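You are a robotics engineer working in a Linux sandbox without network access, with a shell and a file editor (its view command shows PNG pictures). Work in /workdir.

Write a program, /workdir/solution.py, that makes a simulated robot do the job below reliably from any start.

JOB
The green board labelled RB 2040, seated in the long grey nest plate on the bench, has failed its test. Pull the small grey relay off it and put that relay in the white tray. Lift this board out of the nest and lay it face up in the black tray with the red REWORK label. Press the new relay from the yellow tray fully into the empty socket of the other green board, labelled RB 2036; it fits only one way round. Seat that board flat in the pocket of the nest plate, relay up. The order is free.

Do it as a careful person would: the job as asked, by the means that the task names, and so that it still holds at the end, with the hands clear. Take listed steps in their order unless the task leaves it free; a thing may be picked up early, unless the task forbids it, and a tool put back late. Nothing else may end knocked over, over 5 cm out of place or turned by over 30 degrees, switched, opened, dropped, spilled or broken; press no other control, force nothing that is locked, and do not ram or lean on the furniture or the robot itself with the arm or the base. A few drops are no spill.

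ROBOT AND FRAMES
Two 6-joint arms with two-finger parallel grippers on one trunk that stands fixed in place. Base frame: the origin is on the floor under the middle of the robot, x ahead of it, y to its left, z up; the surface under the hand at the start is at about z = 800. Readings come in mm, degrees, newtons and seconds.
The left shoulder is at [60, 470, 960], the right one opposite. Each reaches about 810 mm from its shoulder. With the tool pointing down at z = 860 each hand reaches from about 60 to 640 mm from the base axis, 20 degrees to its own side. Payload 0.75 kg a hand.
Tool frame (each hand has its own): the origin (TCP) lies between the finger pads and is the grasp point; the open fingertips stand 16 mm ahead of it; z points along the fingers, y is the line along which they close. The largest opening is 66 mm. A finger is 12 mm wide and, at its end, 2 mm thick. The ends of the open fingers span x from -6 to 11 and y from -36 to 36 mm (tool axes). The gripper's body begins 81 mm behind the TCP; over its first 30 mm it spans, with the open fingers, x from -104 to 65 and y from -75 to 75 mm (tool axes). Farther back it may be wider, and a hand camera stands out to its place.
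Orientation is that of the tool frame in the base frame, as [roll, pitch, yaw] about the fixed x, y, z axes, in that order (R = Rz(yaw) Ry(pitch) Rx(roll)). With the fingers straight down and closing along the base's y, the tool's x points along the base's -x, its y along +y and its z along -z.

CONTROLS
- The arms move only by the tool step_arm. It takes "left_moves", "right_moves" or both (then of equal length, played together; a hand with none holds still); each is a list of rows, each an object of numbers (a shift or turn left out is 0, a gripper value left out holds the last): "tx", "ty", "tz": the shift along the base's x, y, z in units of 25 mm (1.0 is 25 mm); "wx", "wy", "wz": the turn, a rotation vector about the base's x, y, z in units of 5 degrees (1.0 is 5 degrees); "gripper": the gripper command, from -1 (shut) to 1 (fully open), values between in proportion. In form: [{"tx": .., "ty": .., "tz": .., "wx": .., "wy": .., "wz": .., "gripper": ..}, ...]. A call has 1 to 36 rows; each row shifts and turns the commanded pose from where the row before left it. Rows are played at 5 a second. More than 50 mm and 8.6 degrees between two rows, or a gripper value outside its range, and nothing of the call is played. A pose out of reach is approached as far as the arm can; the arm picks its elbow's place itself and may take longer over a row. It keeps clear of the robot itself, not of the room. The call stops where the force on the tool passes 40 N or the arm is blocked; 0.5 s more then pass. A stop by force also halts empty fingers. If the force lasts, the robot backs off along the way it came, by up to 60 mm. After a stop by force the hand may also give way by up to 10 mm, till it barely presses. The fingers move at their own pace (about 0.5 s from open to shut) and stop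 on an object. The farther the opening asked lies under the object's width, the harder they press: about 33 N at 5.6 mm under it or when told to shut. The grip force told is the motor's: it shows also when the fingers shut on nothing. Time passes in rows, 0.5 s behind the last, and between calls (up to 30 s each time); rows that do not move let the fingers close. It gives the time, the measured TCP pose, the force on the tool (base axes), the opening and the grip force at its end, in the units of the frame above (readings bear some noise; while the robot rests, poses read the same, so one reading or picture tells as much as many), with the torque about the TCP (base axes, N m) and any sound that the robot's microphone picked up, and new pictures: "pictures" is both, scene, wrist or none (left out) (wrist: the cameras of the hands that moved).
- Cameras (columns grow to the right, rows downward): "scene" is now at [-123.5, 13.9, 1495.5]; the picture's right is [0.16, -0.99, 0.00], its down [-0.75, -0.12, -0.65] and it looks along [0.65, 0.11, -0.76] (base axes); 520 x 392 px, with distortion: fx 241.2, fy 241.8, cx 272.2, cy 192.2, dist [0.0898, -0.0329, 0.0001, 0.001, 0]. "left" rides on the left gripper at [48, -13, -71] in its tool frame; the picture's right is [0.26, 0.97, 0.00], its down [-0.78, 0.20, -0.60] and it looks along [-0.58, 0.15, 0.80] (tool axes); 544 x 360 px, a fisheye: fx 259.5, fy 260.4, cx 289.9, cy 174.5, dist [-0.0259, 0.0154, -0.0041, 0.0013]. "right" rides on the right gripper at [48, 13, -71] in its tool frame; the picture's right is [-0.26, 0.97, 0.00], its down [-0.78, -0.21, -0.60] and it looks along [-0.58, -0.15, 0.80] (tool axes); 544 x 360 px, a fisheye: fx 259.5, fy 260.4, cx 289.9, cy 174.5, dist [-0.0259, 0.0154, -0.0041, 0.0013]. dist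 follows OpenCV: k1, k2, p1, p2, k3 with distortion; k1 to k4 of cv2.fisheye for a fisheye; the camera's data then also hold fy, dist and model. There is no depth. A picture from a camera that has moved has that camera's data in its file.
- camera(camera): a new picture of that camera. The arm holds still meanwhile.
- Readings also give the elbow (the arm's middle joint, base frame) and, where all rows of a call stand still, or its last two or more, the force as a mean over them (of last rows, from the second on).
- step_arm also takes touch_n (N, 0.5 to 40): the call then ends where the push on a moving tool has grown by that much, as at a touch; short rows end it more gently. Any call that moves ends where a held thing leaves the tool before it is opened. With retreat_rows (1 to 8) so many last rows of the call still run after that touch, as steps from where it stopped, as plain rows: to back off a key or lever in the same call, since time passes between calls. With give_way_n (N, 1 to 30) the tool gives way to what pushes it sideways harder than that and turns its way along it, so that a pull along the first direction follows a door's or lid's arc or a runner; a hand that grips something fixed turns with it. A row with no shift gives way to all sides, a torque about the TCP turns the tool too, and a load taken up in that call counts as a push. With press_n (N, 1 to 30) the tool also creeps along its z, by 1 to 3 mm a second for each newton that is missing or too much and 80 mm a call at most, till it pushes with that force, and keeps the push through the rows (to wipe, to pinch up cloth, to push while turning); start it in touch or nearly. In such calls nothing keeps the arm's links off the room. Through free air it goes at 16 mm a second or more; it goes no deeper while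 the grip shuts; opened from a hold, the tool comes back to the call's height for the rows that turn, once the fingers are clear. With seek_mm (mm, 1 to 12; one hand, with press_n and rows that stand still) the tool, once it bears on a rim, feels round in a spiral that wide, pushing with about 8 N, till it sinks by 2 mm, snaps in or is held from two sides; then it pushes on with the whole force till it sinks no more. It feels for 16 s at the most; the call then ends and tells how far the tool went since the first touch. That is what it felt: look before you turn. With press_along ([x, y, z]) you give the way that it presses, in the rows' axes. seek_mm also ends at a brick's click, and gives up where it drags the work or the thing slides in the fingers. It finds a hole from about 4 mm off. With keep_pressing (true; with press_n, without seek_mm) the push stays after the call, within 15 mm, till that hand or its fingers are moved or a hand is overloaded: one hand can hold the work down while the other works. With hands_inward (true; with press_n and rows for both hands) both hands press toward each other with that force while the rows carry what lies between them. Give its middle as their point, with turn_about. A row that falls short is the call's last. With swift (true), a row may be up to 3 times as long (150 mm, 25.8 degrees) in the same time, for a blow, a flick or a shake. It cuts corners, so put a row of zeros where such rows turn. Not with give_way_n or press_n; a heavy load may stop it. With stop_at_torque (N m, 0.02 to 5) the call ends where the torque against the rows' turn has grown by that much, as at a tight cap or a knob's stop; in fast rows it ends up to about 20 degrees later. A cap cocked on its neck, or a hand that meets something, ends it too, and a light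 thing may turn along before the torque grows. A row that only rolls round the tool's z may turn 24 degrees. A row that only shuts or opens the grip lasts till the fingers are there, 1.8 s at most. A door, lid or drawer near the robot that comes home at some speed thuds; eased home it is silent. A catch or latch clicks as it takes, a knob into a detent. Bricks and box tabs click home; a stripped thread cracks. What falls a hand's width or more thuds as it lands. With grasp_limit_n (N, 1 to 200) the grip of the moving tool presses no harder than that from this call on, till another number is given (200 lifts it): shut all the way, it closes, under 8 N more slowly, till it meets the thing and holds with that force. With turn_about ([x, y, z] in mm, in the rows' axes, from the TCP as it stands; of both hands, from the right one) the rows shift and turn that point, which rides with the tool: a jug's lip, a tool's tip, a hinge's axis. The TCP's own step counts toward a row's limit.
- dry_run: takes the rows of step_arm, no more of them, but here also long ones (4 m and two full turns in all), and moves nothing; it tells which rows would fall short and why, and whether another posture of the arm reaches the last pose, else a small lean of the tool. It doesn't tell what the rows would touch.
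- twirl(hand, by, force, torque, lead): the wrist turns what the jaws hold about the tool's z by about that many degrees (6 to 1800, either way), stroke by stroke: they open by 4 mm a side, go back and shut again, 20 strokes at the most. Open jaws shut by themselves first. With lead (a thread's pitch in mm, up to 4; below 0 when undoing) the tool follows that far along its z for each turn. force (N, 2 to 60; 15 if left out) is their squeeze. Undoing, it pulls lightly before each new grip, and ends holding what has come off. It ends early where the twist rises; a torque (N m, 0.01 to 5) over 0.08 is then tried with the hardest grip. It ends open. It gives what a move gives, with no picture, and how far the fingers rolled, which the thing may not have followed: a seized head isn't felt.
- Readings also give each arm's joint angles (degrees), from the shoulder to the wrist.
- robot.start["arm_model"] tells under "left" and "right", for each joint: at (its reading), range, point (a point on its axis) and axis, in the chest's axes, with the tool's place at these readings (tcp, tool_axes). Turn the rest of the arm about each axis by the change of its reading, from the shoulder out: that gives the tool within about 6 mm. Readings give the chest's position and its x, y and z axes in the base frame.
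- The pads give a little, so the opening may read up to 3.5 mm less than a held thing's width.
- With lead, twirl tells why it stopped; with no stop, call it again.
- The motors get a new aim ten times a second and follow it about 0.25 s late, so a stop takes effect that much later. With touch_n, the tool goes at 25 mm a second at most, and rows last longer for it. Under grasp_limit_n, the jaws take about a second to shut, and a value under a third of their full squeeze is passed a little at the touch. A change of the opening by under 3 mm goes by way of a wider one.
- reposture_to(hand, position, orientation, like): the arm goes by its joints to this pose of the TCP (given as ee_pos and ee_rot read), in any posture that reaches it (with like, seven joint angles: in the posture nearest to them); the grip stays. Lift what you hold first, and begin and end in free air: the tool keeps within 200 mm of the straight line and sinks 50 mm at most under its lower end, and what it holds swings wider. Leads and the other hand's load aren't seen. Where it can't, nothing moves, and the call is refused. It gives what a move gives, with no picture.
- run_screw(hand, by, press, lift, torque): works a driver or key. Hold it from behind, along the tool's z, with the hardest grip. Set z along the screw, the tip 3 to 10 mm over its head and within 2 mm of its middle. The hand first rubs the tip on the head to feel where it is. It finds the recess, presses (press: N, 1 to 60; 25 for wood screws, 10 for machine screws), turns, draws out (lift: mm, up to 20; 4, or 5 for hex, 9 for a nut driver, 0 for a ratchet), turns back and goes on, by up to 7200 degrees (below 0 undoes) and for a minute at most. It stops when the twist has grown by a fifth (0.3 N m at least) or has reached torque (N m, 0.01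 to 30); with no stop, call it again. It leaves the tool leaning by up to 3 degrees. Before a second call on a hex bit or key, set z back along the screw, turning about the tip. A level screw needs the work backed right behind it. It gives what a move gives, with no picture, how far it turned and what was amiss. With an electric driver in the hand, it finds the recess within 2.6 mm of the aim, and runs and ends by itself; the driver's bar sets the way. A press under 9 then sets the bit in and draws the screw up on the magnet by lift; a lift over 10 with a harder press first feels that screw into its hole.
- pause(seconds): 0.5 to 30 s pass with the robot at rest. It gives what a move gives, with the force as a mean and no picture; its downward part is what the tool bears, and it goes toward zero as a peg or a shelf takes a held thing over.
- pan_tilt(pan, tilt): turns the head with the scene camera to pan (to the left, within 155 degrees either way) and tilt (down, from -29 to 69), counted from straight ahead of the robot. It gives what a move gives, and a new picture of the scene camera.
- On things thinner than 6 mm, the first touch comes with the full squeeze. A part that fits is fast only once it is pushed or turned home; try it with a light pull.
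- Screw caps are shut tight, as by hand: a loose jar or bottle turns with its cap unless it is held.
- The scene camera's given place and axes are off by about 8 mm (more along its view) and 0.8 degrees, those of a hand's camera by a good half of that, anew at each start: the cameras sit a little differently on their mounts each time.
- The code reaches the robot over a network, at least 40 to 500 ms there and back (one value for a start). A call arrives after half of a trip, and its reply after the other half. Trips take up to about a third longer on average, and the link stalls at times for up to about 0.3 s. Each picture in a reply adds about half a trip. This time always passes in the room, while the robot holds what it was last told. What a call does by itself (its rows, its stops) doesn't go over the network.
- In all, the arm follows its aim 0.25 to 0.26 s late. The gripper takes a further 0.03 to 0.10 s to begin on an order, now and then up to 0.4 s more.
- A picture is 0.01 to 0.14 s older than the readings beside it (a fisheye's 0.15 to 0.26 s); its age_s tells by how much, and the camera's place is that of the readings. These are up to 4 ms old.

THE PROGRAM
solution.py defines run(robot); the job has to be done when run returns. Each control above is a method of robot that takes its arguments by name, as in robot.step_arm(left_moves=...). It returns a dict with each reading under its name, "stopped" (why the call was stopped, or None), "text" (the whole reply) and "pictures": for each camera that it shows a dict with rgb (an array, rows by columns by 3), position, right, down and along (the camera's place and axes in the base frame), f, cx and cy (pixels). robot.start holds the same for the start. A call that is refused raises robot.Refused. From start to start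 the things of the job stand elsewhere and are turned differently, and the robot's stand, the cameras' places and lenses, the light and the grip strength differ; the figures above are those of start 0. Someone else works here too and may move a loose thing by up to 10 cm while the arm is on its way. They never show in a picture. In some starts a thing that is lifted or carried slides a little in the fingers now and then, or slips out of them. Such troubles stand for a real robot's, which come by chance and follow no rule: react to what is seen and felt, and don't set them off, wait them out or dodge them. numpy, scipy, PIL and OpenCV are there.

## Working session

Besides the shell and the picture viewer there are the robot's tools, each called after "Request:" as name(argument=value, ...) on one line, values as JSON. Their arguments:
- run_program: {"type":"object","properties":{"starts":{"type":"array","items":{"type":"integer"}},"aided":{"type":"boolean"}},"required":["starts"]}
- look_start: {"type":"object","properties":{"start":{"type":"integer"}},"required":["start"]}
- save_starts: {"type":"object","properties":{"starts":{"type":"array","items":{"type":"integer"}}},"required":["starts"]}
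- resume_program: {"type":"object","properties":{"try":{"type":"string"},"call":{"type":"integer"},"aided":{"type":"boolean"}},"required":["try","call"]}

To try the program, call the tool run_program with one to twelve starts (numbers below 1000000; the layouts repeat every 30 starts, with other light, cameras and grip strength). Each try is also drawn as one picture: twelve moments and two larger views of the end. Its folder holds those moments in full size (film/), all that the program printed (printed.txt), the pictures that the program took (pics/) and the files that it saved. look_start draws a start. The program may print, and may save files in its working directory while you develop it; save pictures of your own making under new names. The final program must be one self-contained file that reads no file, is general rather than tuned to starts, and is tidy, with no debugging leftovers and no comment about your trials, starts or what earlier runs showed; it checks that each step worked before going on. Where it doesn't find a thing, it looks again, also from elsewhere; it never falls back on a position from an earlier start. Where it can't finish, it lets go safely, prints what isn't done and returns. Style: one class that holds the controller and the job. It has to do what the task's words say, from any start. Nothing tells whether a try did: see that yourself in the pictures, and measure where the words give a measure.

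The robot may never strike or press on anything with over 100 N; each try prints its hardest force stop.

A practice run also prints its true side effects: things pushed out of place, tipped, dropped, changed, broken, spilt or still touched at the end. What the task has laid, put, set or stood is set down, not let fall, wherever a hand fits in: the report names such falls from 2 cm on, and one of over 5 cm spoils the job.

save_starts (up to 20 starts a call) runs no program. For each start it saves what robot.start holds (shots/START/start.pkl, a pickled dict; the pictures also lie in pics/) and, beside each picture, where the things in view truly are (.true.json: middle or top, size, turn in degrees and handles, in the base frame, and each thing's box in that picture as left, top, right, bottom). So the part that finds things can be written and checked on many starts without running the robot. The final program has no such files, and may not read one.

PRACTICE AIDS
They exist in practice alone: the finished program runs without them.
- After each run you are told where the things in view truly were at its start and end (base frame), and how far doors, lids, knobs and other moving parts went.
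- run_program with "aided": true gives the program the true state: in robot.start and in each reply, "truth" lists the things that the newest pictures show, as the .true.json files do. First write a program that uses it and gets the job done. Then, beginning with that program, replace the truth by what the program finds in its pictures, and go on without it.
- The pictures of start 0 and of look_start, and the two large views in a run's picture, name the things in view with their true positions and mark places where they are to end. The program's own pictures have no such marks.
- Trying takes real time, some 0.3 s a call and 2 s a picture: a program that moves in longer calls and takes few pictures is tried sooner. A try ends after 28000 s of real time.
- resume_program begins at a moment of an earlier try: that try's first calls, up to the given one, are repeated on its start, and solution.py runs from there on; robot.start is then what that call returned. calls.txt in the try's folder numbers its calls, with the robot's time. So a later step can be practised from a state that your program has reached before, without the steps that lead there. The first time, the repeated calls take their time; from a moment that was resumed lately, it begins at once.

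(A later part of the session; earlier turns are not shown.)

```bash
cd /workdir && ls && wc -l src/* && cat src/o_plan.py
```

```text
__pycache__
build.sh
crop.py
dev
mont.py
mounts.py
old
pics
runs
shots
solution.py
src
start0
tab.py
view
  183 src/a_geom.py
   65 src/b_fingers.py
   92 src/c_board.py
   66 src/c_nest.py
  104 src/c_relay.py
   66 src/c_scene.py
  104 src/d_arm.py
   76 src/e_grips.py
  211 src/m_ctrl.py
  251 src/n_look.py
  182 src/o_plan.py
  323 src/p_job.py
    4 src/z_run.py
 1727 total
    # ------------------------------------------------------------ planning

    def holder_of(self, name):
        return next((hand for hand, load in self.held.items() if load['name'] == name), None)

    def nearest_hand(self, place):
        ready = [hand for hand in HANDS if self.calibrated(hand)] or HANDS
        return min(ready, key=lambda hand: norm(self.chain[hand]['shoulder'] - place[:3, 3]))

    def in_tray(self, colour, place, points=((0, 0, 0),)):
        return bool(np.all(abs(apply(inv(self.place[colour]) @ place, points)[:, :2]) < TRAYS[colour][:2]))

    def in_nest(self, place):
        return apart(place, self.place['nest']) < 50

    def floor_at(self, place):
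        """The height of what a thing at this place rests on."""
        if self.in_nest(place):
            return NESTED - BOARD_THICK
        if np.all(abs((inv(self.place['nest']) @ place)[:3, 3] - PLATE_MIDDLE)[:2] < PLATE_HALF):
            return BENCH + PLATE_THICK
        return BENCH + TRAY_FLOOR * any(self.in_tray(colour, place) for colour in TRAYS)

    def resting(self, name, place):
        """The pose of a thing that lies flat at or under this place."""
        height = BOARD_THICK if name in BOARDS else RELAY_HIGH
        return flat(*place[:2, 3], self.floor_at(place) + height, yaw_of(place))

    def obstacles(self, *without):
        """Points on the things that stand on the bench."""
        shapes = {**TRAY_PARTS, 'nest': NEST_PARTS, OLD_BOARD: BOARD_PARTS, NEW_BOARD: BOARD_PARTS}
        points = [apply(self.place[name], shapes[name]) for name in shapes if name in self.place.keys() - without]
        return cKDTree(np.concatenate([np.zeros((1, 3))] + points))

    def room(self, hand, tools, obstacles):
        """The free distance around the hand at these poses: to things, bench, deck and the machine behind the nest."""
        balls = hand_balls(hand)
        places = ball_places(tools, balls)
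        free = obstacles.query(places, distance_upper_bound=70)[0]
        free = np.minimum(free, places[..., 2] - BENCH + 30 * (balls[:, 2] > -40))
        free = np.minimum(free, norm(np.maximum(places[..., ::2] - (DECK_FRONT, DECK_TOP), 0), axis=-1))
        if 'nest' in self.place:
            free = np.minimum(free, self.place['nest'][0, 3] + 160 - places[..., 0])
        return (free - balls[:, 3]).min(-1)

    def elbow_room(self, hand, tools):
        """The free distance to the other hand as it stands."""
        return hands_apart(**{hand: tools, OTHER[hand]: self.tool(OTHER[hand])})

    def strain(self, hand, tools, obstacles):
        """How awkward each of these poses is; infinite where it is out of reach or too tight."""
        angles = inverse(self.chain[hand], tools)
        spare = np.minimum(spare_angle(angles), spare_angle(inverse(self.chain[hand], shift(z=45) @ tools)))
        room = np.zeros(spare.shape)
        room[spare > 4] = self.room(hand, tools[spare > 4], obstacles)
        slant = np.degrees(np.arccos(np.clip(tools[..., 2, :3] @ (0.456, 0, -0.89), -1, 1)))
        cost = (excess(lean_of(tools), 30) + excess(slant - 50, 15) + excess(60 - angles[..., 2], 12)
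                + excess(20 - spare, 10) + excess(18 - room, 6))
        for tool in self.shunned:
            cost += 4 * (turn_between(tools, tool) < 30) * (norm(tools[..., :3, 3] - tool[:3, 3], axis=-1) < 60)
        return np.where(room > 4, cost, np.inf)

    def grips(self, name):
        """The ways to grip a thing, in its own frame, and the half size of what the fingers close on."""
        if name not in BOARDS:
            return RELAY_GRIPS, RELAY_HALF
        return (SEATED @ RELAY_GRIPS, RELAY_HALF) if name in self.plugged else (SOCKET_GRIPS, SOCKET_HALF)

    def goals(self, name):
        """The poses in which a thing may end."""
        if name == OLD_RELAY:
            spots = [self.place['white'] @ flat(x, y, TRAY_FLOOR + RELAY_HIGH, yaw)
                     for x, y in ((0, 0), (20, 0), (-20, 0), (0, 15), (0, -15)) for yaw in range(0, 360, 15)]
        elif name == OLD_BOARD:
            spots = [self.place['black'] @ flat(x, 0, TRAY_FLOOR + BOARD_THICK, yaw)
                     for x, yaw in grid((0, 25, -25, 50, -50), (0, 180))]
        else:
            spots = [self.place[NEW_BOARD] @ SEATED if name == NEW_RELAY else self.place['nest']]
        return np.array(spots)

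    def free_spots(self, name):
        """Bare places between the arms where a thing can lie for a while."""
        area = BOARD_AREA * (1 if name in BOARDS else 0.5)
        xs = np.arange(BENCH_X[0] + 100, self.place['nest'][0, 3] + 30, 20)
        spots = np.array([self.resting(name, shift(x, y)) for x, y in grid(xs, np.arange(-220, 221, 20))])
        spots = np.concatenate([spots @ spin(z=yaw) for yaw in range(0, 360, 30)])
        spots = spots[at_places(self.bare, ball_places(spots, 1.15 * area)).mean(1) > 0.98]
        points = ball_places(spots, area)
        room = self.obstacles(name).query(points, distance_upper_bound=30)[0].min(1)
        edges = [apply(self.place[board], BOARD_AREA) for board in BOARDS if board != name]
        edges = cKDTree(np.concatenate(edges + [apply(self.place['nest'], PLATE_EDGE)])[:, :2])
        return spots[(room > 16) & (edges.query(points[..., :2], distance_upper_bound=30)[0].min(1) > 13)]

    def carry_way(self, hand, name, in_hand, start, goal):
        """The lowest safe way of a held thing: the tool's poses above both ends, or None."""
        obstacles, board = self.obstacles(name), name in BOARDS
        line = cKDTree(np.linspace(start[:2, 3], goal[:2, 3], 50))
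        passed = line.query(obstacles.data[:, :2])[0] < (80 if board else 40)
        level = obstacles.data[passed, 2].max(initial=BENCH) + (18 if board else RELAY_HIGH + 12)
        level = max(level, goal[2, 3] + 15)
        for extra in (0, 12, 25, 40):
            ends = [shift(z=level + extra - end[2, 3]) @ end @ inv(in_hand) for end in (start, goal)]
            path = straight_path(self.chain[hand], *ends)
            if path is not None:
                tools = np.array([forward(self.chain[hand], angles)[0] for angles in path[::4]])
                if self.room(hand, tools, obstacles).min() > 10:
                    return ends
        return None

    def carry_costs(self, hand, name, grips, starts, goals):
        """For each start, goal and grip, how awkward it is to take a thing from the one to the other."""
        obstacles = self.obstacles(name)
        first, last = (self.strain(hand, ends[:, None] @ grips, obstacles) for ends in (starts, goals))
        if len(grips) == 1:
            first[:] = 0
        elif grips is SOCKET_GRIPS:
            first += excess(lean_of(grips) - 16, 6)         # leaning fingers get little hold on the low socket
        elif name not in BOARDS:
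            first += 2 * abs(grips[:, 0, 1])                # a relay lies truer when it is gripped across
        return first[:, None] + last + excess(turn_between(starts[:, None], goals), 150)[..., None]

    def least_costs(self, name, grips, starts, goals):
        """For each start and goal, the cost of the carry with the best hand and grip."""
        return np.min([self.carry_costs(hand, name, grips, starts, goals) for hand in HANDS], axis=(0, 3))

    def plan_carry(self, name, goals):
        """Hand, grip and target that bring a thing to one of the goals, or else to a spot from which it can go on."""
        grips, holder, spots = self.grips(name)[0], self.holder_of(name), self.free_spots(name)
        start = self.load_pose(holder) if holder else self.place[name]
        onward = self.least_costs(name, grips, spots, goals).min(1)
        direct = np.inf if name == NEW_RELAY and tilt_of(start) > 20 else 0
        targets, extra = np.r_[goals, spots], np.r_[np.full(len(goals), direct), onward + 6]
        options = []
        for hand, choice in [(holder, inv(self.held[holder]['pose'])[None])] if holder else product(HANDS, [grips]):
            cost = self.carry_costs(hand, name, choice, start[None], targets)[0] + extra[:, None]
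            options += [(cost[i, g], hand, choice[g], i) for i, g in np.argwhere(np.isfinite(cost))]
        for _, hand, grip, i in sorted(options, key=lambda option: option[0])[:300]:
            if self.carry_way(hand, name, inv(grip), start, targets[i]):
                return hand, grip, targets[i], i < len(goals)
        raise RuntimeError(f'no hand can take {name} to its place')

    def way_in(self, hand, goal, other):
        """The offset from which a hand can come straight to the goal, and how far it then stays from the other hand."""
        offsets = np.array([apply(spin(z=angle), (100, 0, 75)) for angle in range(0, 360, 15)])
        tools = np.array([[shift(*share * offset) @ goal for share in (0.25, 0.5, 0.75, 1)] for offset in offsets])
        room = hands_apart(**{hand: tools, OTHER[hand]: other})
        room *= spare_angle(inverse(self.chain[hand], tools)) > 1
        room *= self.room(hand, tools, self.obstacles(OLD_BOARD)) > 6
        best = np.argmax((room.mean(1) + room.min(1)) * (room.min(1) > 0))
        return offsets[best], room[best].min()

    def pull_spots(self):
        """The places where the old board could lie for the pull, and the cost of the detour over each."""
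        board, in_tray = self.place[OLD_BOARD], self.goals(OLD_BOARD)
        spots = np.concatenate([[board], in_tray, self.free_spots(OLD_BOARD)])
        there = self.least_costs(OLD_BOARD, SEATED @ RELAY_GRIPS, board[None], spots)[0]
        there = 4 + np.minimum(there, 15) / 2
        there[0] = np.inf if tilt_of(board) > 4 else 12 * self.in_nest(board)      # it rocks on the sprung probes
        lift = [self.strain(hand, spots[:, None] @ SOCKET_GRIPS, self.obstacles(OLD_BOARD)) for hand in HANDS]
        onward = 6 + self.least_costs(OLD_BOARD, SOCKET_GRIPS, spots, in_tray).min(1) / 2
        onward = np.minimum(onward, 40 + np.min(lift, axis=(0, 2), initial=30))
        return spots, there + np.where([self.in_tray('black', spot) for spot in spots], 0, onward)

    def plan_pull(self):
        """Where the old board is to lie for the pull, the hand that pulls, its grip, and the other hand's hold."""
        (spots, detour), grips, obstacles = self.pull_spots(), SEATED @ RELAY_GRIPS, self.obstacles(OLD_BOARD)
        least, plan = np.inf, None
        for puller, holder in OTHER.items():
            pairs = pair_costs(puller, holder)
            pull = self.carry_costs(puller, OLD_BOARD, RELAY_GRIPS, spots @ SEATED, self.goals(OLD_RELAY)[:24])
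            pull = pull.min(1) + detour[:, None]
            for spot, costs in sorted(zip(spots, pull), key=lambda option: option[1].min()):
                if costs.min() >= least:
                    break
                cost = costs[:, None] + pairs + self.strain(holder, spot @ HOLDS, obstacles)
                for g, h in zip(*np.unravel_index(np.argsort(cost, axis=None)[:20], cost.shape)):
                    if cost[g, h] < least and self.way_in(holder, spot @ HOLDS[h], spot @ grips[g])[1] > 14:
                        least, plan = cost[g, h], (spot, puller, grips[g], HOLDS[h])
        if not plan:
            raise RuntimeError('both hands cannot get at the old board together')
        return plan
```

```bash
cd /workdir && cat src/p_job.py
```

```text
    # ------------------------------------------------------------ handling things

    def reach_down(self, hand, goal):
        """Comes down to the goal. A move misses alike each time, so a large miss is allowed for in another go."""
        aim = goal
        for tolerance in (1.6, 1.6, np.inf):
            self.move(hand, aim, 3, free=False)
            miss = self.tips(hand) - apply(goal, TIP)
            if abs(miss).max() < tolerance:
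                return
            aim = shift(*np.clip(-0.7 * miss, -3, 3)) @ aim
            self.move(hand, shift(z=13) @ aim, 4, free=False)

    def pick(self, hand, name, grip):
        """Comes down on a thing, looking as it goes, and grips it."""
        width = 2 * abs(grip[:2, 1]) @ self.grips(name)[1]
        planned = self.place[name]
        self.park(OTHER[hand])
        for height in (45, 13):
            goal = shift(z=height) @ self.place[name] @ grip
            if height > 30:
                self.travel(hand, goal, width + 16)
            else:
                self.move(hand, goal, 10)
            if not self.see(hand, name) and tilt_of(planned) < 20:
                raise RuntimeError(f'{name} does not show under the {hand} hand')
            if apart(planned, self.place[name]) > 20 or turn_between(planned, self.place[name]) > 25:
                raise RuntimeError(f'{name} is no longer where it was')
        self.forget(name)
        for rise in (0, 1.5, 3):
            self.reach_down(hand, shift(z=rise) @ self.place[name] @ grip)
            in_hand = inv(self.tool(hand)) @ self.place[name]
            self.set_fingers(hand, 0)
            if -2.2 < self.gap(hand) - width < 0.6:
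                self.held[hand] = dict(name=name, pose=in_hand, width=width)
                return
            self.set_fingers(hand, width + 16)
            self.move(hand, shift(z=13) @ self.tool(hand), 4, free=False)
        raise RuntimeError(f'the {hand} hand did not get hold of {name}')

    def load_pose(self, hand):
        return self.tool(hand) @ self.held[hand]['pose']

    def bring(self, hand, goal, step, **options):
        """Moves the held thing to this pose."""
        self.move(hand, goal @ inv(self.held[hand]['pose']), step, **options)

    def carry(self, hand, goal):
        """Lifts the held thing and takes it to just above the goal."""
        load = self.held[hand]
        ends = self.carry_way(hand, load['name'], load['pose'], self.load_pose(hand), goal)
        if not ends:
            raise RuntimeError(f'there is no clear way for {load["name"]}')
        self.move(hand, ends[0], 8)
        self.move(hand, ends[1], 20)
        if load['name'] in self.plugged and lacks_green(self.picture(hand), inv(self.mount[hand]) @ load['pose']):
            self.note_unplugged(hand, load['pose'] @ SEATED)
            raise RuntimeError(f'{load["name"]} has come off its board')

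    def note_unplugged(self, hand, relay):
        """Notes that a hand that gripped a board by its relay now holds only the relay, at this pose."""
        board = self.held[hand]['name']
        self.plugged.remove(board)
        self.held[hand].update(name=RELAY_OF[board], pose=relay)
        self.forget(board)
        self.forget(RELAY_OF[board])

    def take_over(self, name, spot=None):
        """Brings a thing to above its goal or this spot, by way of the bench if need be; gives hand and goal."""
        for _ in range(10):
            self.locate(name)
            hand, grip, target, final = self.plan_carry(name, self.goals(name) if spot is None else spot[None])
            if hand not in self.held:
                if (hand, name) not in self.first_seen:
                    self.inspect(hand, name)
                    continue
                if final and name == NEW_BOARD:
                    self.measure_nest(hand, grip)
                    target = self.place['nest']
                self.pick(hand, name, grip)
            self.carry(hand, target)
            if self.look_over():
                if spot is not None:
                    raise RuntimeError('things on the bench have been moved')
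            elif final:
                return hand, target
            else:
                self.put_down(hand, target)
        raise RuntimeError(f'{name} does not get nearer to its place')

    def lower(self, hand, goal):
        """Sets the held thing down and tells whether it got there. The arm is soft, so aiming low is gentle."""
        self.see_load(hand)
        self.bring(hand, shift(z=10) @ goal, 8)
        self.bring(hand, shift(z=-4) @ goal, 3, free=False)
        return (self.load_pose(hand) - goal)[2, 3] < 8

    def let_go(self, hand):
        load = self.held.pop(hand)
        self.place[load['name']] = levelled(self.tool(hand) @ load['pose'])
        self.push(hand, 0.5)
        self.set_fingers(hand, load['width'] + 16)
        self.move(hand, shift(z=20) @ self.tool(hand), 5, free=False)
        self.move(hand, shift(z=30) @ self.tool(hand), 15)

    def put_down(self, hand, goal):
        """Sets the held thing down, lets go, and looks where it has come to lie."""
        name = self.held[hand]['name']
        if not self.lower(hand, goal):
            raise RuntimeError(f'something is in the way of {name}')
        self.let_go(hand)
        if not self.see(hand, name):
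            self.inspect(hand, name)

    def fit_into(self, hand, name, seat, offset_of, is_home, clearance):
        """Lowers the held thing onto a seat again and again, allowing for the last miss, till it goes in."""
        lead = np.zeros(2)
        offset_of(hand, self.see_load(hand))
        self.bring(hand, shift(z=17) @ self.place[name] @ seat, 6)
        offset_of(hand, self.see_load(hand))
        for trial in clearance * SEARCH:
            goal = self.place[name] @ shift(*lead + trial) @ seat
            self.bring(hand, shift(z=12) @ goal, 4, free=False)
            self.bring(hand, shift(z=-3) @ goal, 2, free=False)
            offset = offset_of(hand, self.see_load(hand))
            if is_home(offset):
                return
            lead = np.clip(lead + 0.7 * (trial - offset[:2, 3]), -4, 4)
        raise RuntimeError(f'{self.held[hand]["name"]} does not go in')

    # ------------------------------------------------------------ the old board and its relay

    def hold_board(self, hand, hold):
        """Presses the old board down with shut fingers."""
        offset, room = self.way_in(hand, self.place[OLD_BOARD] @ hold, self.tool(OTHER[hand]))
        if room < 8:
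            raise RuntimeError(f'the {hand} hand cannot get past the other')
        self.travel(hand, shift(*offset) @ self.place[OLD_BOARD] @ hold, 30)
        self.way_out[hand] = self.tool(hand)
        self.move(hand, shift(*offset * (0.15, 0.15, 0.35)) @ self.place[OLD_BOARD] @ hold, 12)
        self.see(hand, OLD_BOARD)
        self.move(hand, shift(z=8) @ self.place[OLD_BOARD] @ hold, 5, opening=0)
        self.move(hand, shift(z=-2) @ self.place[OLD_BOARD] @ hold, 2, free=False)
        if self.tips(hand)[2] - self.place[OLD_BOARD][2, 3] > 11:
            raise RuntimeError(f'the {hand} hand does not get down to the old board')
        self.push(hand, 10)

    def release_board(self, hand):
        out = self.way_out.pop(hand)
        self.push(hand, 0)
        self.move(hand, shift(*(out - self.tool(hand))[:3, 3] * (0.1, 0.1, 0.3)) @ self.tool(hand), 5, free=False)
        self.move(hand, out, 15)

    def pull_relay(self):
        """Lays the old board where both hands get at it; one holds it down and the other pulls the relay off."""
        spot, puller, grip, hold = self.plan_pull()
        if apart(spot, self.place[OLD_BOARD]) > 1 or turn_between(spot, self.place[OLD_BOARD]) > 1:
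            self.put_down(*self.take_over(OLD_BOARD, spot))
        holder = OTHER[puller]
        for hand in (holder, puller):
            if (hand, OLD_BOARD) not in self.first_seen:
                self.inspect(hand, OLD_BOARD)
        self.pick(puller, OLD_BOARD, grip)
        self.hold_board(holder, hold)
        start = self.tool(puller)
        for rise in (22, 36):
            self.move(puller, shift(z=rise) @ start, 2.5, free=False)
            if (self.tool(puller) - start)[2, 3] > 14:
                break
        else:
            raise RuntimeError('the old relay does not come out')
        relay = self.held[puller]['pose'] @ SEATED
        if 'board' in self.see_load(puller) and norm((self.held[puller]['pose'] @ SEATED - relay)[:3, 3]) < 8:
            raise RuntimeError('the old board came up with its relay')
        self.note_unplugged(puller, relay)
        self.release_board(holder)
        self.park(holder)

    def remove_old_relay(self):
        if OLD_BOARD in self.plugged:
            self.locate(OLD_BOARD)
        if OLD_BOARD in self.plugged:
            self.pull_relay()
        self.lay_in_tray(OLD_RELAY, 'white')

    def rework_old_board(self):
        self.lay_in_tray(OLD_BOARD, 'black')

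    def lay_in_tray(self, name, colour):
        def lies_well():
            if name in BOARDS:
                return self.in_tray(colour, self.place[name], BOARD_AREA) and tilt_of(self.place[name]) < 4
            return self.in_tray(colour, self.place[name])

        self.locate(name)
        if self.holder_of(name) or not lies_well():
            self.put_down(*self.take_over(name))
        if not lies_well():
            raise RuntimeError(f'{name} does not lie well in the {colour} tray')

    # ------------------------------------------------------------ the new relay and its board

    def relay_offset(self, hand, pic):
        """The held relay's pose relative to its seat on the new board, from one picture of both."""
        self.forget(NEW_BOARD)
        if not self.see(hand, NEW_BOARD, pic):
            raise RuntimeError('the new board is no longer where it was')
        return inv(self.mount[hand] @ pic['board'] @ SEATED) @ self.held[hand]['pose']

    def press_home(self, hand, offset):
        """Presses the relay down if it has entered the socket, and tells whether it then stands a light pull."""
        if offset[2, 3] > 1.6:
            return False
        self.push(hand, 10)
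        self.push(hand, 0)
        self.move(hand, shift(z=8) @ self.tool(hand), 3, free=False)
        return self.relay_offset(hand, self.see_load(hand))[2, 3] < 2.5

    def fit_new_relay(self):
        self.locate(NEW_BOARD)
        if NEW_BOARD in self.plugged:
            return
        hand, seat = self.take_over(NEW_RELAY)
        self.fit_into(hand, NEW_BOARD, SEATED, self.relay_offset, lambda offset: self.press_home(hand, offset), 0.6)
        lifted = max(10, (self.load_pose(hand) - seat)[2, 3])
        self.move(hand, shift(z=-lifted) @ self.tool(hand), 3, free=False)
        self.let_go(hand)
        self.forget(NEW_BOARD)
        self.locate(NEW_BOARD)
        if NEW_BOARD not in self.plugged:
            raise RuntimeError('the new relay is not fully home')

    def measure_nest(self, hand, grip):
        """Looks at the pocket, last in the posture that will seat the board, as the arm's errors depend on it."""
        self.inspect(hand, 'nest')
        self.travel(hand, shift(z=35) @ self.place['nest'] @ grip, WIDE)
        self.see(hand, 'nest')

    def seat_offset(self, hand, pic):
        """The new board's pose relative to the pocket, which is measured anew if its corners show."""
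        self.see(hand, 'nest', pic)
        return inv(self.place['nest']) @ (self.load_pose(hand) if hand in self.held else pic['pose'] @ pic['board'])

    def lies_in_pocket(self, hand):
        pics = self.examine(hand, NEW_BOARD)
        offset = mean_pose([self.seat_offset(hand, pic) for pic in pics])
        return in_pocket(offset) and any('nest' in pic for pic in pics)

    def seat_new_board(self):
        if OLD_BOARD in self.missing or apart(self.place[OLD_BOARD], self.place['nest']) < 100:
            raise RuntimeError('the old board is not known to be out of the nest')
        if self.in_nest(self.place[NEW_BOARD]) and self.lies_in_pocket(self.nearest_hand(self.place['nest'])):
            return
        hand, _ = self.take_over(NEW_BOARD)
        self.fit_into(hand, 'nest', pose(), self.seat_offset, in_pocket, 1.5)
        self.let_go(hand)
        if not self.lies_in_pocket(hand):
            raise RuntimeError('the new board does not lie flat in the nest')

    # ------------------------------------------------------------ the whole job

    def attempt(self, action, *arguments):
        """Tells whether the action worked. If it did not, everything is to be looked at anew."""
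        try:
            action(*arguments)
            return True
        except (RuntimeError, self.robot.Refused, ValueError, LookupError) as trouble:
            print('Trouble:', trouble)
            self.first_seen.clear()
            self.shunned += [self.tool(hand) for hand in HANDS]
            return False

    def set_aside(self, hand):
        """Lays the held thing back if it is still over where it lay flat, and else on a bare spot nearby."""
        load, here = self.held[hand], self.load_pose(hand)
        name = load['name']
        former = [self.resting(name, self.place[name])] if name in self.place and tilt_of(self.place[name]) < 4 else []
        if not former or apart(former[0], here) > 15:
            spots = np.reshape([*self.free_spots(name), *former], (-1, 4, 4))
            cost = self.carry_costs(hand, name, inv(load['pose'])[None], here[None], spots).ravel()
            if np.isfinite(cost).any():
                self.carry(hand, spots[np.argmin(cost + norm(spots[:, :3, 3] - here[:3, 3], axis=1) / 100)])
        self.lower(hand, self.resting(name, self.load_pose(hand)))

    def clear_hands(self):
        """Sets down what the hands hold, and takes them away."""
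        for hand in sorted(HANDS, key=lambda hand: hand not in self.way_out):
            if hand in self.way_out:
                self.attempt(self.release_board, hand)
            for action in (self.set_aside, self.let_go):
                if hand in self.held:
                    self.attempt(action, hand)
            self.attempt(self.park, hand)

    def next_step(self, tries):
        """The thing to deal with next. When one board's work is stuck, the other's goes on and may clear the way."""
        waiting = [[name for name in (RELAY_OF[board], board) if name not in self.finished and tries[name] < 8]
                   for board in BOARDS]
        return min((names[0] for names in waiting if names), key=lambda name: tries[name] // 2, default=None)

    def work(self):
        steps = {OLD_RELAY: (self.remove_old_relay, 'putting the old relay in the white tray'),
                 OLD_BOARD: (self.rework_old_board, 'laying board RB 2040 in the black tray'),
                 NEW_RELAY: (self.fit_new_relay, 'pressing the new relay into board RB 2036'),
                 NEW_BOARD: (self.seat_new_board, 'seating board RB 2036 in the nest')}
        tries = dict.fromkeys(steps, 0)
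        for _ in range(3):
            self.clear_hands()
            surveyed = self.attempt(self.survey)
            if surveyed:
                break
        while surveyed:
            self.clear_hands()
            self.attempt(self.look_over)
            name = self.next_step(tries)
            if name is None:
                break
            tries[name] += 1
            if self.attempt(steps[name][0]):
                self.finished.add(name)
        self.clear_hands()
        for name, (_, what) in steps.items():
            print('Done:' if name in self.finished else 'Not done:', what)
```

```bash
cd /workdir && cat src/m_ctrl.py src/n_look.py
```

```text
# ---------------------------------------------------------------- the controller and the job

HANDS = ('left', 'right')
OTHER = dict(left='right', right='left')
PARKED = dict(left=hand_at((250, 450, 1000)), right=hand_at((250, -450, 1000)))
OLD_BOARD, NEW_BOARD, OLD_RELAY, NEW_RELAY = 'board RB 2040', 'board RB 2036', 'the old relay', 'the new relay'
BOARDS = (OLD_BOARD, NEW_BOARD)
RELAY_OF = {OLD_BOARD: OLD_RELAY, NEW_BOARD: NEW_RELAY}
HIGHEST_SEAT = {OLD_BOARD: 2.0, NEW_BOARD: 0.85}         # a relay seen higher than this in its socket counts as loose
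CRUISE = BENCH + 65                                      # fingertips at this height pass over everything
WIDE = 66.0
SEARCH = np.array(3 * [(0, 0)] + [(1, 0), (-1, 0), (0, 1), (0, -1), (1, 1), (-1, -1), (1, -1), (-1, 1)])
SAG = np.array([0, 0.11, 0.1, 0, 0, 0])                  # degrees for each mm that a degree lifts the fingertips
FRICTION = np.array([0.18, 0.1, 0.45, 0.2, 0.3, 0.15])   # degrees by which a moving joint trails its aim
LOAD_FRICTION = np.array([0, 0.12, 0, 0, 0, 0])
GIVE = np.array([0.5, 0.5, 0.5, 1.0, 1.0, 1.0])          # degrees for each N m


class RelayJob:
    """Drives both arms and does the job. A step that does not work raises RuntimeError and is tried again."""

    def __init__(self, robot):
        self.robot = robot
        self.now = dict(robot.start)
        chest = np.array(self.now['chest position'], float)
        self.chain = {h: arm_chain(self.now['arm_model'][h], chest) for h in HANDS}
        self.read = {h: self.reading(h) for h in HANDS}
        self.command = {h: self.first_command(h) for h in HANDS}
        self.drift = {h: np.zeros((6, 2)) for h in HANDS}
        self.doubt = {h: np.tile(np.diag([0.3, 0.02]), (6, 1, 1)) for h in HANDS}
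        self.offsets = {h: np.zeros(6) for h in HANDS}
        self.sightings = {h: [] for h in HANDS}
        self.given = {h: [] for h in HANDS}
        self.mount = {}
        self.place = {}                     # where each thing was last seen; a relay in a socket has no entry
        self.plugged = {OLD_BOARD}          # the boards that bear a relay
        self.held = {}                      # for each hand that holds a thing: its name, pose in the hand and width
        self.first_seen = {}                # for each hand and thing: how it first saw the thing since that last moved
        self.finished = set()               # the things that were seen in their final places
        self.missing = set()                # the things that were not where a hand last looked for them
        self.shunned = []                   # poses of the hands at which something went wrong
        self.way_out = {}                   # for a hand that is close to the other: the pose it came from
        self.bare = np.zeros((len(BENCH_X), len(BENCH_Y)), np.float32)      # 1 where nothing lies on the bench
        self.skew = np.zeros(3)             # what the head's camera is off by

    # ------------------------------------------------------------ where the hands are

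    def reading(self, hand):
        turn = Rotation.from_euler('xyz', self.now[hand + '_ee_rot'], degrees=True).as_matrix()
        return pose(turn, self.now[hand + '_ee_pos'])

    def first_command(self, hand):
        """A hand that points nearly down has sagged a little from a command to point straight down."""
        read = self.read[hand]
        upright = flat(*read[:3, 3] + [0, 0, 5], yaw_of(read) + 180) @ DOWN
        return upright if norm(between(read, upright)[3:]) < 4 else read

    def gap(self, hand):
        return self.now[hand + '_finger_gap']

    def motor_angles(self, hand):
        return inverse(self.chain[hand], self.read[hand])

    def angles(self, hand):
        return self.motor_angles(hand) + self.offsets[hand]

    def tool(self, hand):
        """The tool's true pose, as far as it is known."""
        return forward(self.chain[hand], self.angles(hand))[0]

    def tips(self, hand):
        return apply(self.tool(hand), TIP)

    def calibrated(self, hand):
        return len(self.sightings[hand]) >= 3

    def calibrate(self, hand):
        """Fits the joints' offsets so that the boards that this hand saw lie flat, low and still."""
        chain, sightings = self.chain[hand], self.sightings[hand]
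        groups = np.array([s['group'] for s in sightings])
        spread = np.array([s['spread'] for s in sightings])[:, None] * [0.8, 0.8, 0.8, 0.4, 0.4, 0.15]

        def misses(change):
            boards = [forward(chain, s['angles'] + self.offsets[hand] + change)[0] @ s['board'] for s in sightings]
            miss = np.array([between(s['about'], b) for s, b in zip(sightings, boards)])
            for group in set(groups):
                miss[groups == group] -= miss[groups == group].mean(0) * [0.95, 0.95, 0, 0, 0, 1]
            miss[:, 2] -= 0.9 * miss[:, 2].mean()
            return (miss / spread).ravel()

        def prior(change):
            return (self.offsets[hand] + change) / [0.8, 0.6, 0.9, 2.5, 1.5, 3.0] / 3

        self.offsets[hand] = self.offsets[hand] + solve(misses, 6, 3.0, prior, 5)

    # ------------------------------------------------------------ moving

    def send(self, hand, commands, opening=None):
        """Plays commanded poses as rows; gives the reason if the robot stopped them."""
        rows, poses = [], [self.command[hand]]
        for command in commands:
            step = between(poses[-1], command)
            parts = int(max(norm(step[:3]) / 48, norm(step[3:]) / 8.3)) + 1
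            values = np.r_[step[:3] / 25, step[3:] / 5] / parts
            for _ in range(parts):
                rows.append(dict(zip(('tx', 'ty', 'tz', 'wx', 'wy', 'wz'), values.tolist())))
                poses.append(moved(poses[-1], step / parts))
        if opening is not None:
            rows[0]['gripper'] = float(np.clip(2 * opening / WIDE - 1, -1, 1))
        for first in range(0, len(rows), 36):
            self.now = self.robot.step_arm(**{hand + '_moves': rows[first:first + 36]})
            self.read = {h: self.reading(h) for h in HANDS}
            stopped = self.now['stopped']
            row = re.search(r'row (\d+)', stopped or '')
            self.command[hand] = poses[:first + (int(row[1]) if row else 36) + 1][-1]
            if stopped:
                halted = OTHER[hand] if f'({OTHER[hand]} hand)' in stopped else hand
                self.command[halted] = self.read[halted]
                return stopped
            if any('out of reach' in key for key in self.now):
                self.command[hand] = self.aim(hand, self.angles(hand))
                return 'out of reach'
        return None

    def aim(self, hand, angles, ways=0.0, force=(0, 0, 0)):
        """The command that brings the joints to these angles when they come these ways (-1 to 1) and push so."""
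        slopes = forward(self.chain[hand], angles)[1]
        bias, extra = self.drift[hand].T
        friction = FRICTION + LOAD_FRICTION * abs(slopes[2])
        lead = SAG * slopes[2] + bias + np.clip(friction + extra, 0.5 * friction, 1.7 * friction) * ways
        lead = lead + GIVE * np.degrees(slopes.T @ force) / 1000
        return forward(self.chain[hand], angles - self.offsets[hand] + lead)[0]

    def learn(self, hand, miss, ways, travel):
        """A Kalman step on each joint's bias and friction, from how far short of its aim it came to rest."""
        for joint, doubt in enumerate(self.doubt[hand]):
            doubt += np.diag([0.002 + 0.004 * min(travel, 40), 0.0002 + 0.0002 * min(travel, 40)])
            effect = np.array([1, ways[joint]])
            gain = doubt @ effect / (effect @ doubt @ effect + (0.02 if abs(ways[joint]) > 0.9 else 0.3))
            self.drift[hand][joint] += gain * np.clip(miss[joint], -2, 2)
            doubt -= np.outer(gain, effect @ doubt)

    def follow(self, hand, path, free=True, **options):
        """Follows rows of joint angles, leading each joint by its friction; in free air it learns from the miss."""
        last = np.clip((path[-1] - path[max(0, len(path) - 4)]) / 0.08, -1, 1)
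        ways = np.r_[np.clip((path[2:] - path[:-2]) / 0.08, -1, 1), [last]]
        aims = [self.aim(hand, path[0], 0.8 * ways[0])] + [self.aim(hand, *row) for row in zip(path[1:], ways)]
        stopped = self.send(hand, aims + [aims[-1]] * 2 + [self.aim(hand, path[-1], 0.2 * last)], **options)
        if free and not stopped:
            self.learn(hand, path[-1] - self.angles(hand), last, abs(path[-1] - path[0]).max())
        return stopped

    def move(self, hand, goal, step=40.0, **options):
        """Takes the fingertips straight to the goal. The joints' friction can set off a stop, so it tries twice."""
        for pace in (step, step / 2):
            path = straight_path(self.chain[hand], self.tool(hand), goal, slacks=(1, 4))
            if path is None:
                raise RuntimeError(f'the {hand} hand cannot reach {np.round(goal[:3, 3])}')
            stopped = self.follow(hand, paced(self.chain[hand], path, pace), **options)
            self.check_grip(hand)
            if not stopped or not options.get('free', True):
                return
        raise RuntimeError(f'the {hand} arm was stopped: {stopped}')

    def push(self, hand, newtons):
        """Builds up a downward push from where the hand rests, and keeps it; with zero, it eases off."""
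        angles = self.angles(hand)
        self.send(hand, [self.aim(hand, angles, 0, (0, 0, -newtons * share)) for share in (0.3, 0.55, 0.8, 1, 1)])

    def set_fingers(self, hand, opening):
        self.send(hand, [self.command[hand]] * 3, opening)

    def check_grip(self, hand):
        load = self.held.get(hand)
        if load and self.gap(hand) < load['width'] - 6:
            self.place[load['name']] = self.resting(load['name'], self.tool(hand) @ self.held.pop(hand)['pose'])
            raise RuntimeError(f'{load["name"]} slipped out of the {hand} hand')

    def travel(self, hand, goal, opening=None):
        """Takes an empty hand to the goal by the first of several ways that is clear."""
        chain, start, obstacles = self.chain[hand], self.tool(hand), self.obstacles()

        def raised(tool, height):
            return shift(z=max(0.0, height - apply(tool, TIP)[2])) @ tool

        def leg(a, b):
            path = straight_path(chain, a, b)
            return np.linspace(inverse(chain, a), inverse(chain, b), 81) if path is None else path

        ways = [[raised(start, h), *via, raised(goal, h)]
                for via in ([], [PARKED[hand]]) for h in (CRUISE, CRUISE + 50, CRUISE + 120)]
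        for way in [[]] + ways:
            stops = [start, *way, goal]
            legs = [leg(a, b) for a, b in zip(stops, stops[1:]) if not np.allclose(a, b)]
            tools = np.array([forward(chain, angles)[0] for path in legs for angles in path[::4]])
            tips = ball_places(tools, TIP[None])[:, 0]
            astray = norm(tips[:, None, :2] - tips[[0, -1], :2], axis=2).min(1) > 15
            room = np.array([self.room(hand, tools, obstacles), self.elbow_room(hand, tools) - 35])
            needed = np.minimum(15, room[:, [0, -1]].min(1) - 3)
            if np.all(room.min(1) > needed) and not np.any(astray & (tips[:, 2] < CRUISE - 20)):
                rows = np.concatenate([legs[0][:1]] + [paced(chain, path, 35.0)[1:] for path in legs])
                stopped = self.follow(hand, rows, opening=opening)
                if stopped and norm(self.tips(hand) - tips[-1]) > 60:
                    raise RuntimeError(f'the {hand} arm was stopped: {stopped}')
                return self.move(hand, goal, 8, opening=opening) if stopped else None
        raise RuntimeError(f'the {hand} hand has no clear way to {np.round(goal[:3, 3])}')

    def park(self, hand):
        if norm(between(self.tool(hand), PARKED[hand])) > 25:
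            self.travel(hand, PARKED[hand])

    # ------------------------------------------------------------ looking with the head

    def head_picture(self):
        """A picture of the head's camera, with the arms and their loads masked."""
        pic = dict(self.robot.camera(camera='scene')['pictures']['scene'])
        pic['pose'] = shift(*-self.skew) @ given_pose(pic)
        pic['open'] = np.ones(pic['rgb'].shape[:2], np.float32)
        for hand in HANDS:
            chain, tool, balls = self.chain[hand], self.tool(hand), hand_balls(hand)
            joints = chain['shoulder'], self.now[hand + '_elbow'], apply(tool, (0, 0, -chain['hand']))
            parts = list(zip(ball_places(tool, balls), balls[:, 3] + 15))
            parts += [(point, 50) for a, b in zip(joints, joints[1:]) for point in np.linspace(a, b, 9)]
            if hand in self.held and self.held[hand]['name'] in BOARDS:
                parts += [(point, 12) for point in apply(tool @ self.held[hand]['pose'], BOARD_AREA)]
            for point, radius in parts:
                seen = apply(inv(pic['pose']), point)
                centre = tuple(np.round(project(pic, seen)).astype(int).tolist())
                cv2.circle(pic['open'], centre, int(pic['f'] * radius / max(seen[2], 100)) + 1, 0, -1)
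        pic['colours'] = colour_maps(pic)
        return pic

    def head_views(self):
        """Pictures of the bench, first as the head stands and then from other angles."""
        yield self.head_picture()
        for pan in (5, 35, -30, 10):
            self.robot.pan_tilt(pan=pan, tilt=52)
            yield self.head_picture()

    def survey(self):
        """Finds the trays and both boards. The nest lies behind the trays, so its board is the farther one."""
        for pic in self.head_views():
            found = {colour: best_outlines(*outline_scores(pic, colour)) for colour in OUTLINES}
            if all(found[colour] and found[colour][0][1] > 0.52 for colour in TRAYS) and len(found['green']) > 1:
                break
        else:
            raise RuntimeError('the three trays and the two boards are not all in view')
        self.place.update({colour: found[colour][0][0] for colour in TRAYS})
        loose, nested = sorted((place for place, _ in found['green'][:2]), key=lambda place: place[0, 3])
        self.place[NEW_BOARD] = shift(z=BOARD_THICK) @ loose
        eye = pic['pose'][:3, 3] - nested[:3, 3]
        guess = self.place[OLD_BOARD] = self.place['nest'] = shift(*eye * (NESTED - BENCH) / eye[2]) @ nested
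        self.locate(OLD_BOARD)
        if OLD_BOARD not in self.plugged:
            raise RuntimeError('the board in the nest shows no relay')
        change = np.r_[(self.place[OLD_BOARD] - guess)[:2, 3], 0]
        self.skew = self.skew - change
        for name in (*TRAYS, NEW_BOARD):
            self.place[name] = shift(*change) @ self.place[name]
        self.place['nest'] = self.place[OLD_BOARD]
        self.place[NEW_RELAY] = self.resting(NEW_RELAY, self.place['yellow'])

    def has_moved(self, name, scores, yaws):
        """Tells from the scores of its outline whether a tray or a board has moved, and notes where to."""
        before, others = self.place[name], [self.place[other] for other in BOARDS if other != name and name in BOARDS]
        radius = np.inf if name in self.missing else 140
        nearby = [(place, score) for place, score in best_outlines(scores, yaws)
                  if apart(place, before) < radius and all(apart(place, other) > 50 for other in others)]
        stayed = at_places(ndimage.maximum_filter(scores, 17 if name in BOARDS else 7), before[None, :3, 3])[0]
        if not nearby or nearby[0][1] < max(0.45, stayed + 0.08):
            return False
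        yaw = yaw_of(before) + wrap(yaw_of(nearby[0][0]) - yaw_of(before), 180)
        change = flat(*nearby[0][0][:2, 3], before[2, 3], yaw) @ inv(before)
        contents = [thing for thing in (*BOARDS, OLD_RELAY, NEW_RELAY)
                    if name in TRAYS and thing in self.place and self.in_tray(name, self.place[thing])]
        for thing in [name] + contents:
            self.place[thing] = change @ self.place[thing]
            self.forget(thing)
        return True

    def look_over(self):
        """Notes the new places of trays and boards that have been moved; tells whether there are any."""
        pic = self.head_picture()
        self.bare = np.where(top_view(pic, pic['open'], 0) > 0.99, top_view(pic, pic['colours']['bare'], 0), self.bare)
        scores = {colour: outline_scores(pic, colour) for colour in OUTLINES}
        return any([self.has_moved(name, *scores[name if name in TRAYS else 'green'])
                    for name in (*TRAYS, *BOARDS) if not self.holder_of(name)])

    def forget(self, name):
        """Notes that a thing has to be looked at anew."""
        self.finished.discard(name)
        for hand in HANDS:
            self.first_seen.pop((hand, name), None)

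    # ------------------------------------------------------------ looking with the hands

    def picture(self, hand):
        """A picture of the hand's camera, with the camera's true pose and the part not hidden by the fingers."""
        pic = dict(self.robot.camera(camera=hand)['pictures'][hand])
        camera = given_pose(pic)
        self.given[hand].append(inv(self.reading(hand)) @ camera)
        self.read[hand] = camera @ inv(mean_pose(self.given[hand]))
        if hand in self.mount:
            pic['open'] = open_view(pic, self.mount[hand], self.gap(hand))
            pic['pose'] = self.tool(hand) @ self.mount[hand]
        return pic

    def find_mount(self, hand):
        """Measures how the camera sits to the fingers; that needs something bright behind them."""
        pic = self.picture(hand)
        mount, share = fit_mount([(pic, self.gap(hand))], mean_pose(self.given[hand]))
        if share > 0.75:
            self.mount[hand] = mount
        return share > 0.75

    def viewpoints(self, hand, place):
        """Takes the hand to one good view of a thing's top after another, each unlike those before."""
        point = place[:3, 3]
        self.park(OTHER[hand])
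        for yaw, x in ((0, 0), (-50, 40), (50, 40), (0, 80)):
            if hand not in self.mount:
                self.travel(hand, shift(x, 0, -x) @ PARKED[hand] @ spin(z=yaw), WIDE)
                self.find_mount(hand)
        if hand not in self.mount:
            raise RuntimeError(f'the {hand} camera does not show the fingers clearly')
        choices = grid(np.arange(0, 360, 20), (-42, -28, -14, 0, 15), (0, 30, 60, 90), (50, 90))
        views = np.array([flat(*point, yaw) @ hand_at((-back, 0, max(high, CRUISE - point[2])), 0, lean)
                          for yaw, lean, back, high in choices])
        cameras = views @ self.mount[hand]
        sight = point - cameras[:, :3, 3]
        distance = norm(sight, axis=1)
        aside = np.degrees(np.arccos((sight * cameras[:, :3, 2]).sum(1) / distance))
        slant = np.degrees(np.arccos(-sight @ place[:3, 2] / distance))
        cost = self.strain(hand, views, self.obstacles())
        cost += excess(aside, 18) + excess(slant - 35, 12) + excess(distance - 150, 30)
        for _ in range(7):
            if np.isinf(cost.min()):
                return
            view = views[np.argmin(cost + turn_between(views, self.tool(hand)) / 100)]
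            cost += 4 * np.exp(-(turn_between(views, view) / 35) ** 2) + 20 * (turn_between(views, view) < 1)
            self.travel(hand, view, WIDE)
            yield

    def inspect(self, hand, name, count=1):
        """Goes and looks at a thing till it has seen it count times, and the arm is calibrated."""
        pics = []
        for _ in self.viewpoints(hand, self.place[name]):
            pic = self.picture(hand)
            if self.see(hand, name, pic):
                pics.append(pic)
            if len(pics) >= count and (name not in BOARDS or self.calibrated(hand)):
                break
        if not pics:
            self.missing.add(name)
            raise RuntimeError(f'{name} is not to be seen near {np.round(self.place[name][:2, 3])}')
        self.missing.discard(name)
        return pics

    def examine(self, hand, board):
        """Looks at a board from three sides and notes whether its relay is home; gives the pictures."""
        pics, relay = self.inspect(hand, board, 3), RELAY_OF[board]
        heights = [height for height, match in map(relay_height, pics) if match > 0.8]
        if heights and -2 < np.median(heights) < HIGHEST_SEAT[board]:
            self.plugged.add(board)
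            self.place.pop(relay, None)
        elif board in self.plugged:
            self.plugged.remove(board)
            self.place[relay] = self.place[board] @ SEATED
            self.forget(relay)
        return pics

    def locate(self, name):
        """Makes sure that a thing has been seen since it last may have moved."""
        if not self.holder_of(name) and not any((hand, name) in self.first_seen for hand in HANDS):
            look_at = self.examine if name in BOARDS else self.inspect
            look_at(self.nearest_hand(self.place[name]), name)

    def see(self, hand, name, pic=None):
        """Measures where a lying thing is; tells whether it is in view."""
        finder = self.see_board if name in BOARDS else self.see_nest if name == 'nest' else self.see_relay
        return finder(hand, name, pic or self.picture(hand))

    def see_nest(self, hand, name, pic):
        guess = inv(pic['pose']) @ self.place[name]
        seen = fit_guides(pic, guess, 6, 3)
        if seen is None and 'board' not in pic:
            seen = fit_guides(pic, search_marks(pic, PROBES, probe_dots(pic), guess, 120, 40, 1.5, 34)[0], 9, 3)
        if seen is not None:
            pic['nest'], self.place[name] = seen, levelled(pic['pose'] @ seen)
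        return seen is not None

    def see_board(self, hand, name, pic):
        other = self.place[BOARDS[name == OLD_BOARD]]
        leaning = [self.resting(name, self.place[name]) @ shift(z=10) @ lean for lean in leans(15)]
        searches = [(self.place[name], *reach) for reach in ((8, 5), (40, 180), (120, 180))]
        for guess, radius, swing in searches + [(guess, 60, 60) for guess in leaning]:
            seen, count = search_board(pic, inv(pic['pose']) @ guess, radius, swing)
            board = pic['pose'] @ seen
            if count >= (11 if radius < 10 else 14) and apart(board, other) > 50:
                break
        else:
            return False
        pic['board'], rest, trusted = seen, self.resting(name, board), self.calibrated(hand)
        level = tilt_of(board) < 3 and abs(board[2, 3] - rest[2, 3]) < 8 if trusted else tilt_of(self.place[name]) < 3
        first = self.first_seen.get((hand, name))
        if not first or apart(board, self.place[name]) > (6 if trusted else 25):
            first = dict(group=len(self.given[hand]), about=rest if level or trusted else self.place[name])
        if level or not trusted:
            self.sightings[hand].append(dict(first, spread=1 if count > 17 else 2, angles=self.motor_angles(hand),
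                                             board=self.mount[hand] @ seen))
            self.calibrate(hand)
            board = self.tool(hand) @ self.mount[hand] @ seen
        self.place[name], self.first_seen[hand, name] = levelled(board) if level else board, first
        return True

    def see_relay(self, hand, name, pic):
        """Looks for the relay's print nearby, then farther off. One that fell may lean or lie on a side or end."""
        others = [self.place[board] @ SEATED for board in self.plugged]
        others += [self.place[other] for other in RELAY_OF.values() if other != name and other in self.place]

        def search(about, radius, tips):
            found = []
            for tip in tips:
                turns = [spin(z=yaw) @ tip for yaw in range(0, 360, 5)]
                found += search_relays(pic, inv(pic['pose']) @ levelled(about), radius, turns, 3 + radius // 10)
            found = [(seen, match) for seen, match in found
                     if match > 0.86 and all(apart(pic['pose'] @ seen, other) > 12 for other in others)]
            return max(found, key=lambda fit: fit[1] - 0.2 * body_light(pic, fit[0]), default=None)

        guess, upright, tipped = self.place[name], [pose()], leans(90)
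        tiles = [(shift(*corner) @ guess, 32, tipped) for corner in grid((0, 60, -60), (0, 60, -60), [-3])]
        for about, radius, tips in [(guess, 12, upright + tipped), (guess, 110, upright)] + tiles:
            fit = search(about, radius, tips)
            if fit and radius > 12:
                fit = search(pic['pose'] @ fit[0], 4, upright + tipped)
            if fit:
                self.place[name] = pic['pose'] @ fit_lean(pic, *fit, (1, 1))[0]
                self.first_seen[hand, name] = dict(about=self.place[name])
                return True
        return False

    def see_load(self, hand):
        """Measures how the held thing lies in the fingers; gives the picture."""
        pic, load = self.picture(hand), self.held[hand]
        guess = inv(self.mount[hand]) @ load['pose']
        if load['name'] in BOARDS:
            for lean in [pose()] + leans(10) + leans(22):
                seen, count = search_board(pic, guess @ SEATED @ lean @ inv(SEATED), 10, 7.5)
                if count >= 10:
                    load['pose'], pic['board'] = self.mount[hand] @ seen, seen
                    break
        else:
            axis, best = load['pose'][1, :3], (guess, 0.8)          # a relay may pivot between the pads
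            for pivot in (0, 10, -10, 20, -20, 30, -30):
                turns = [spin(z=yaw) @ spin(*pivot * axis) for yaw in range(-10, 11, 5)]
                fits = [fit_lean(pic, *fit, axis[:2]) for fit in search_relays(pic, guess, 8, turns, 2)]
                best = max([best] + fits, key=lambda fit: fit[1])
                if best[1] > 0.93:
                    break
            load['pose'] = self.mount[hand] @ best[0]
        return pic
```

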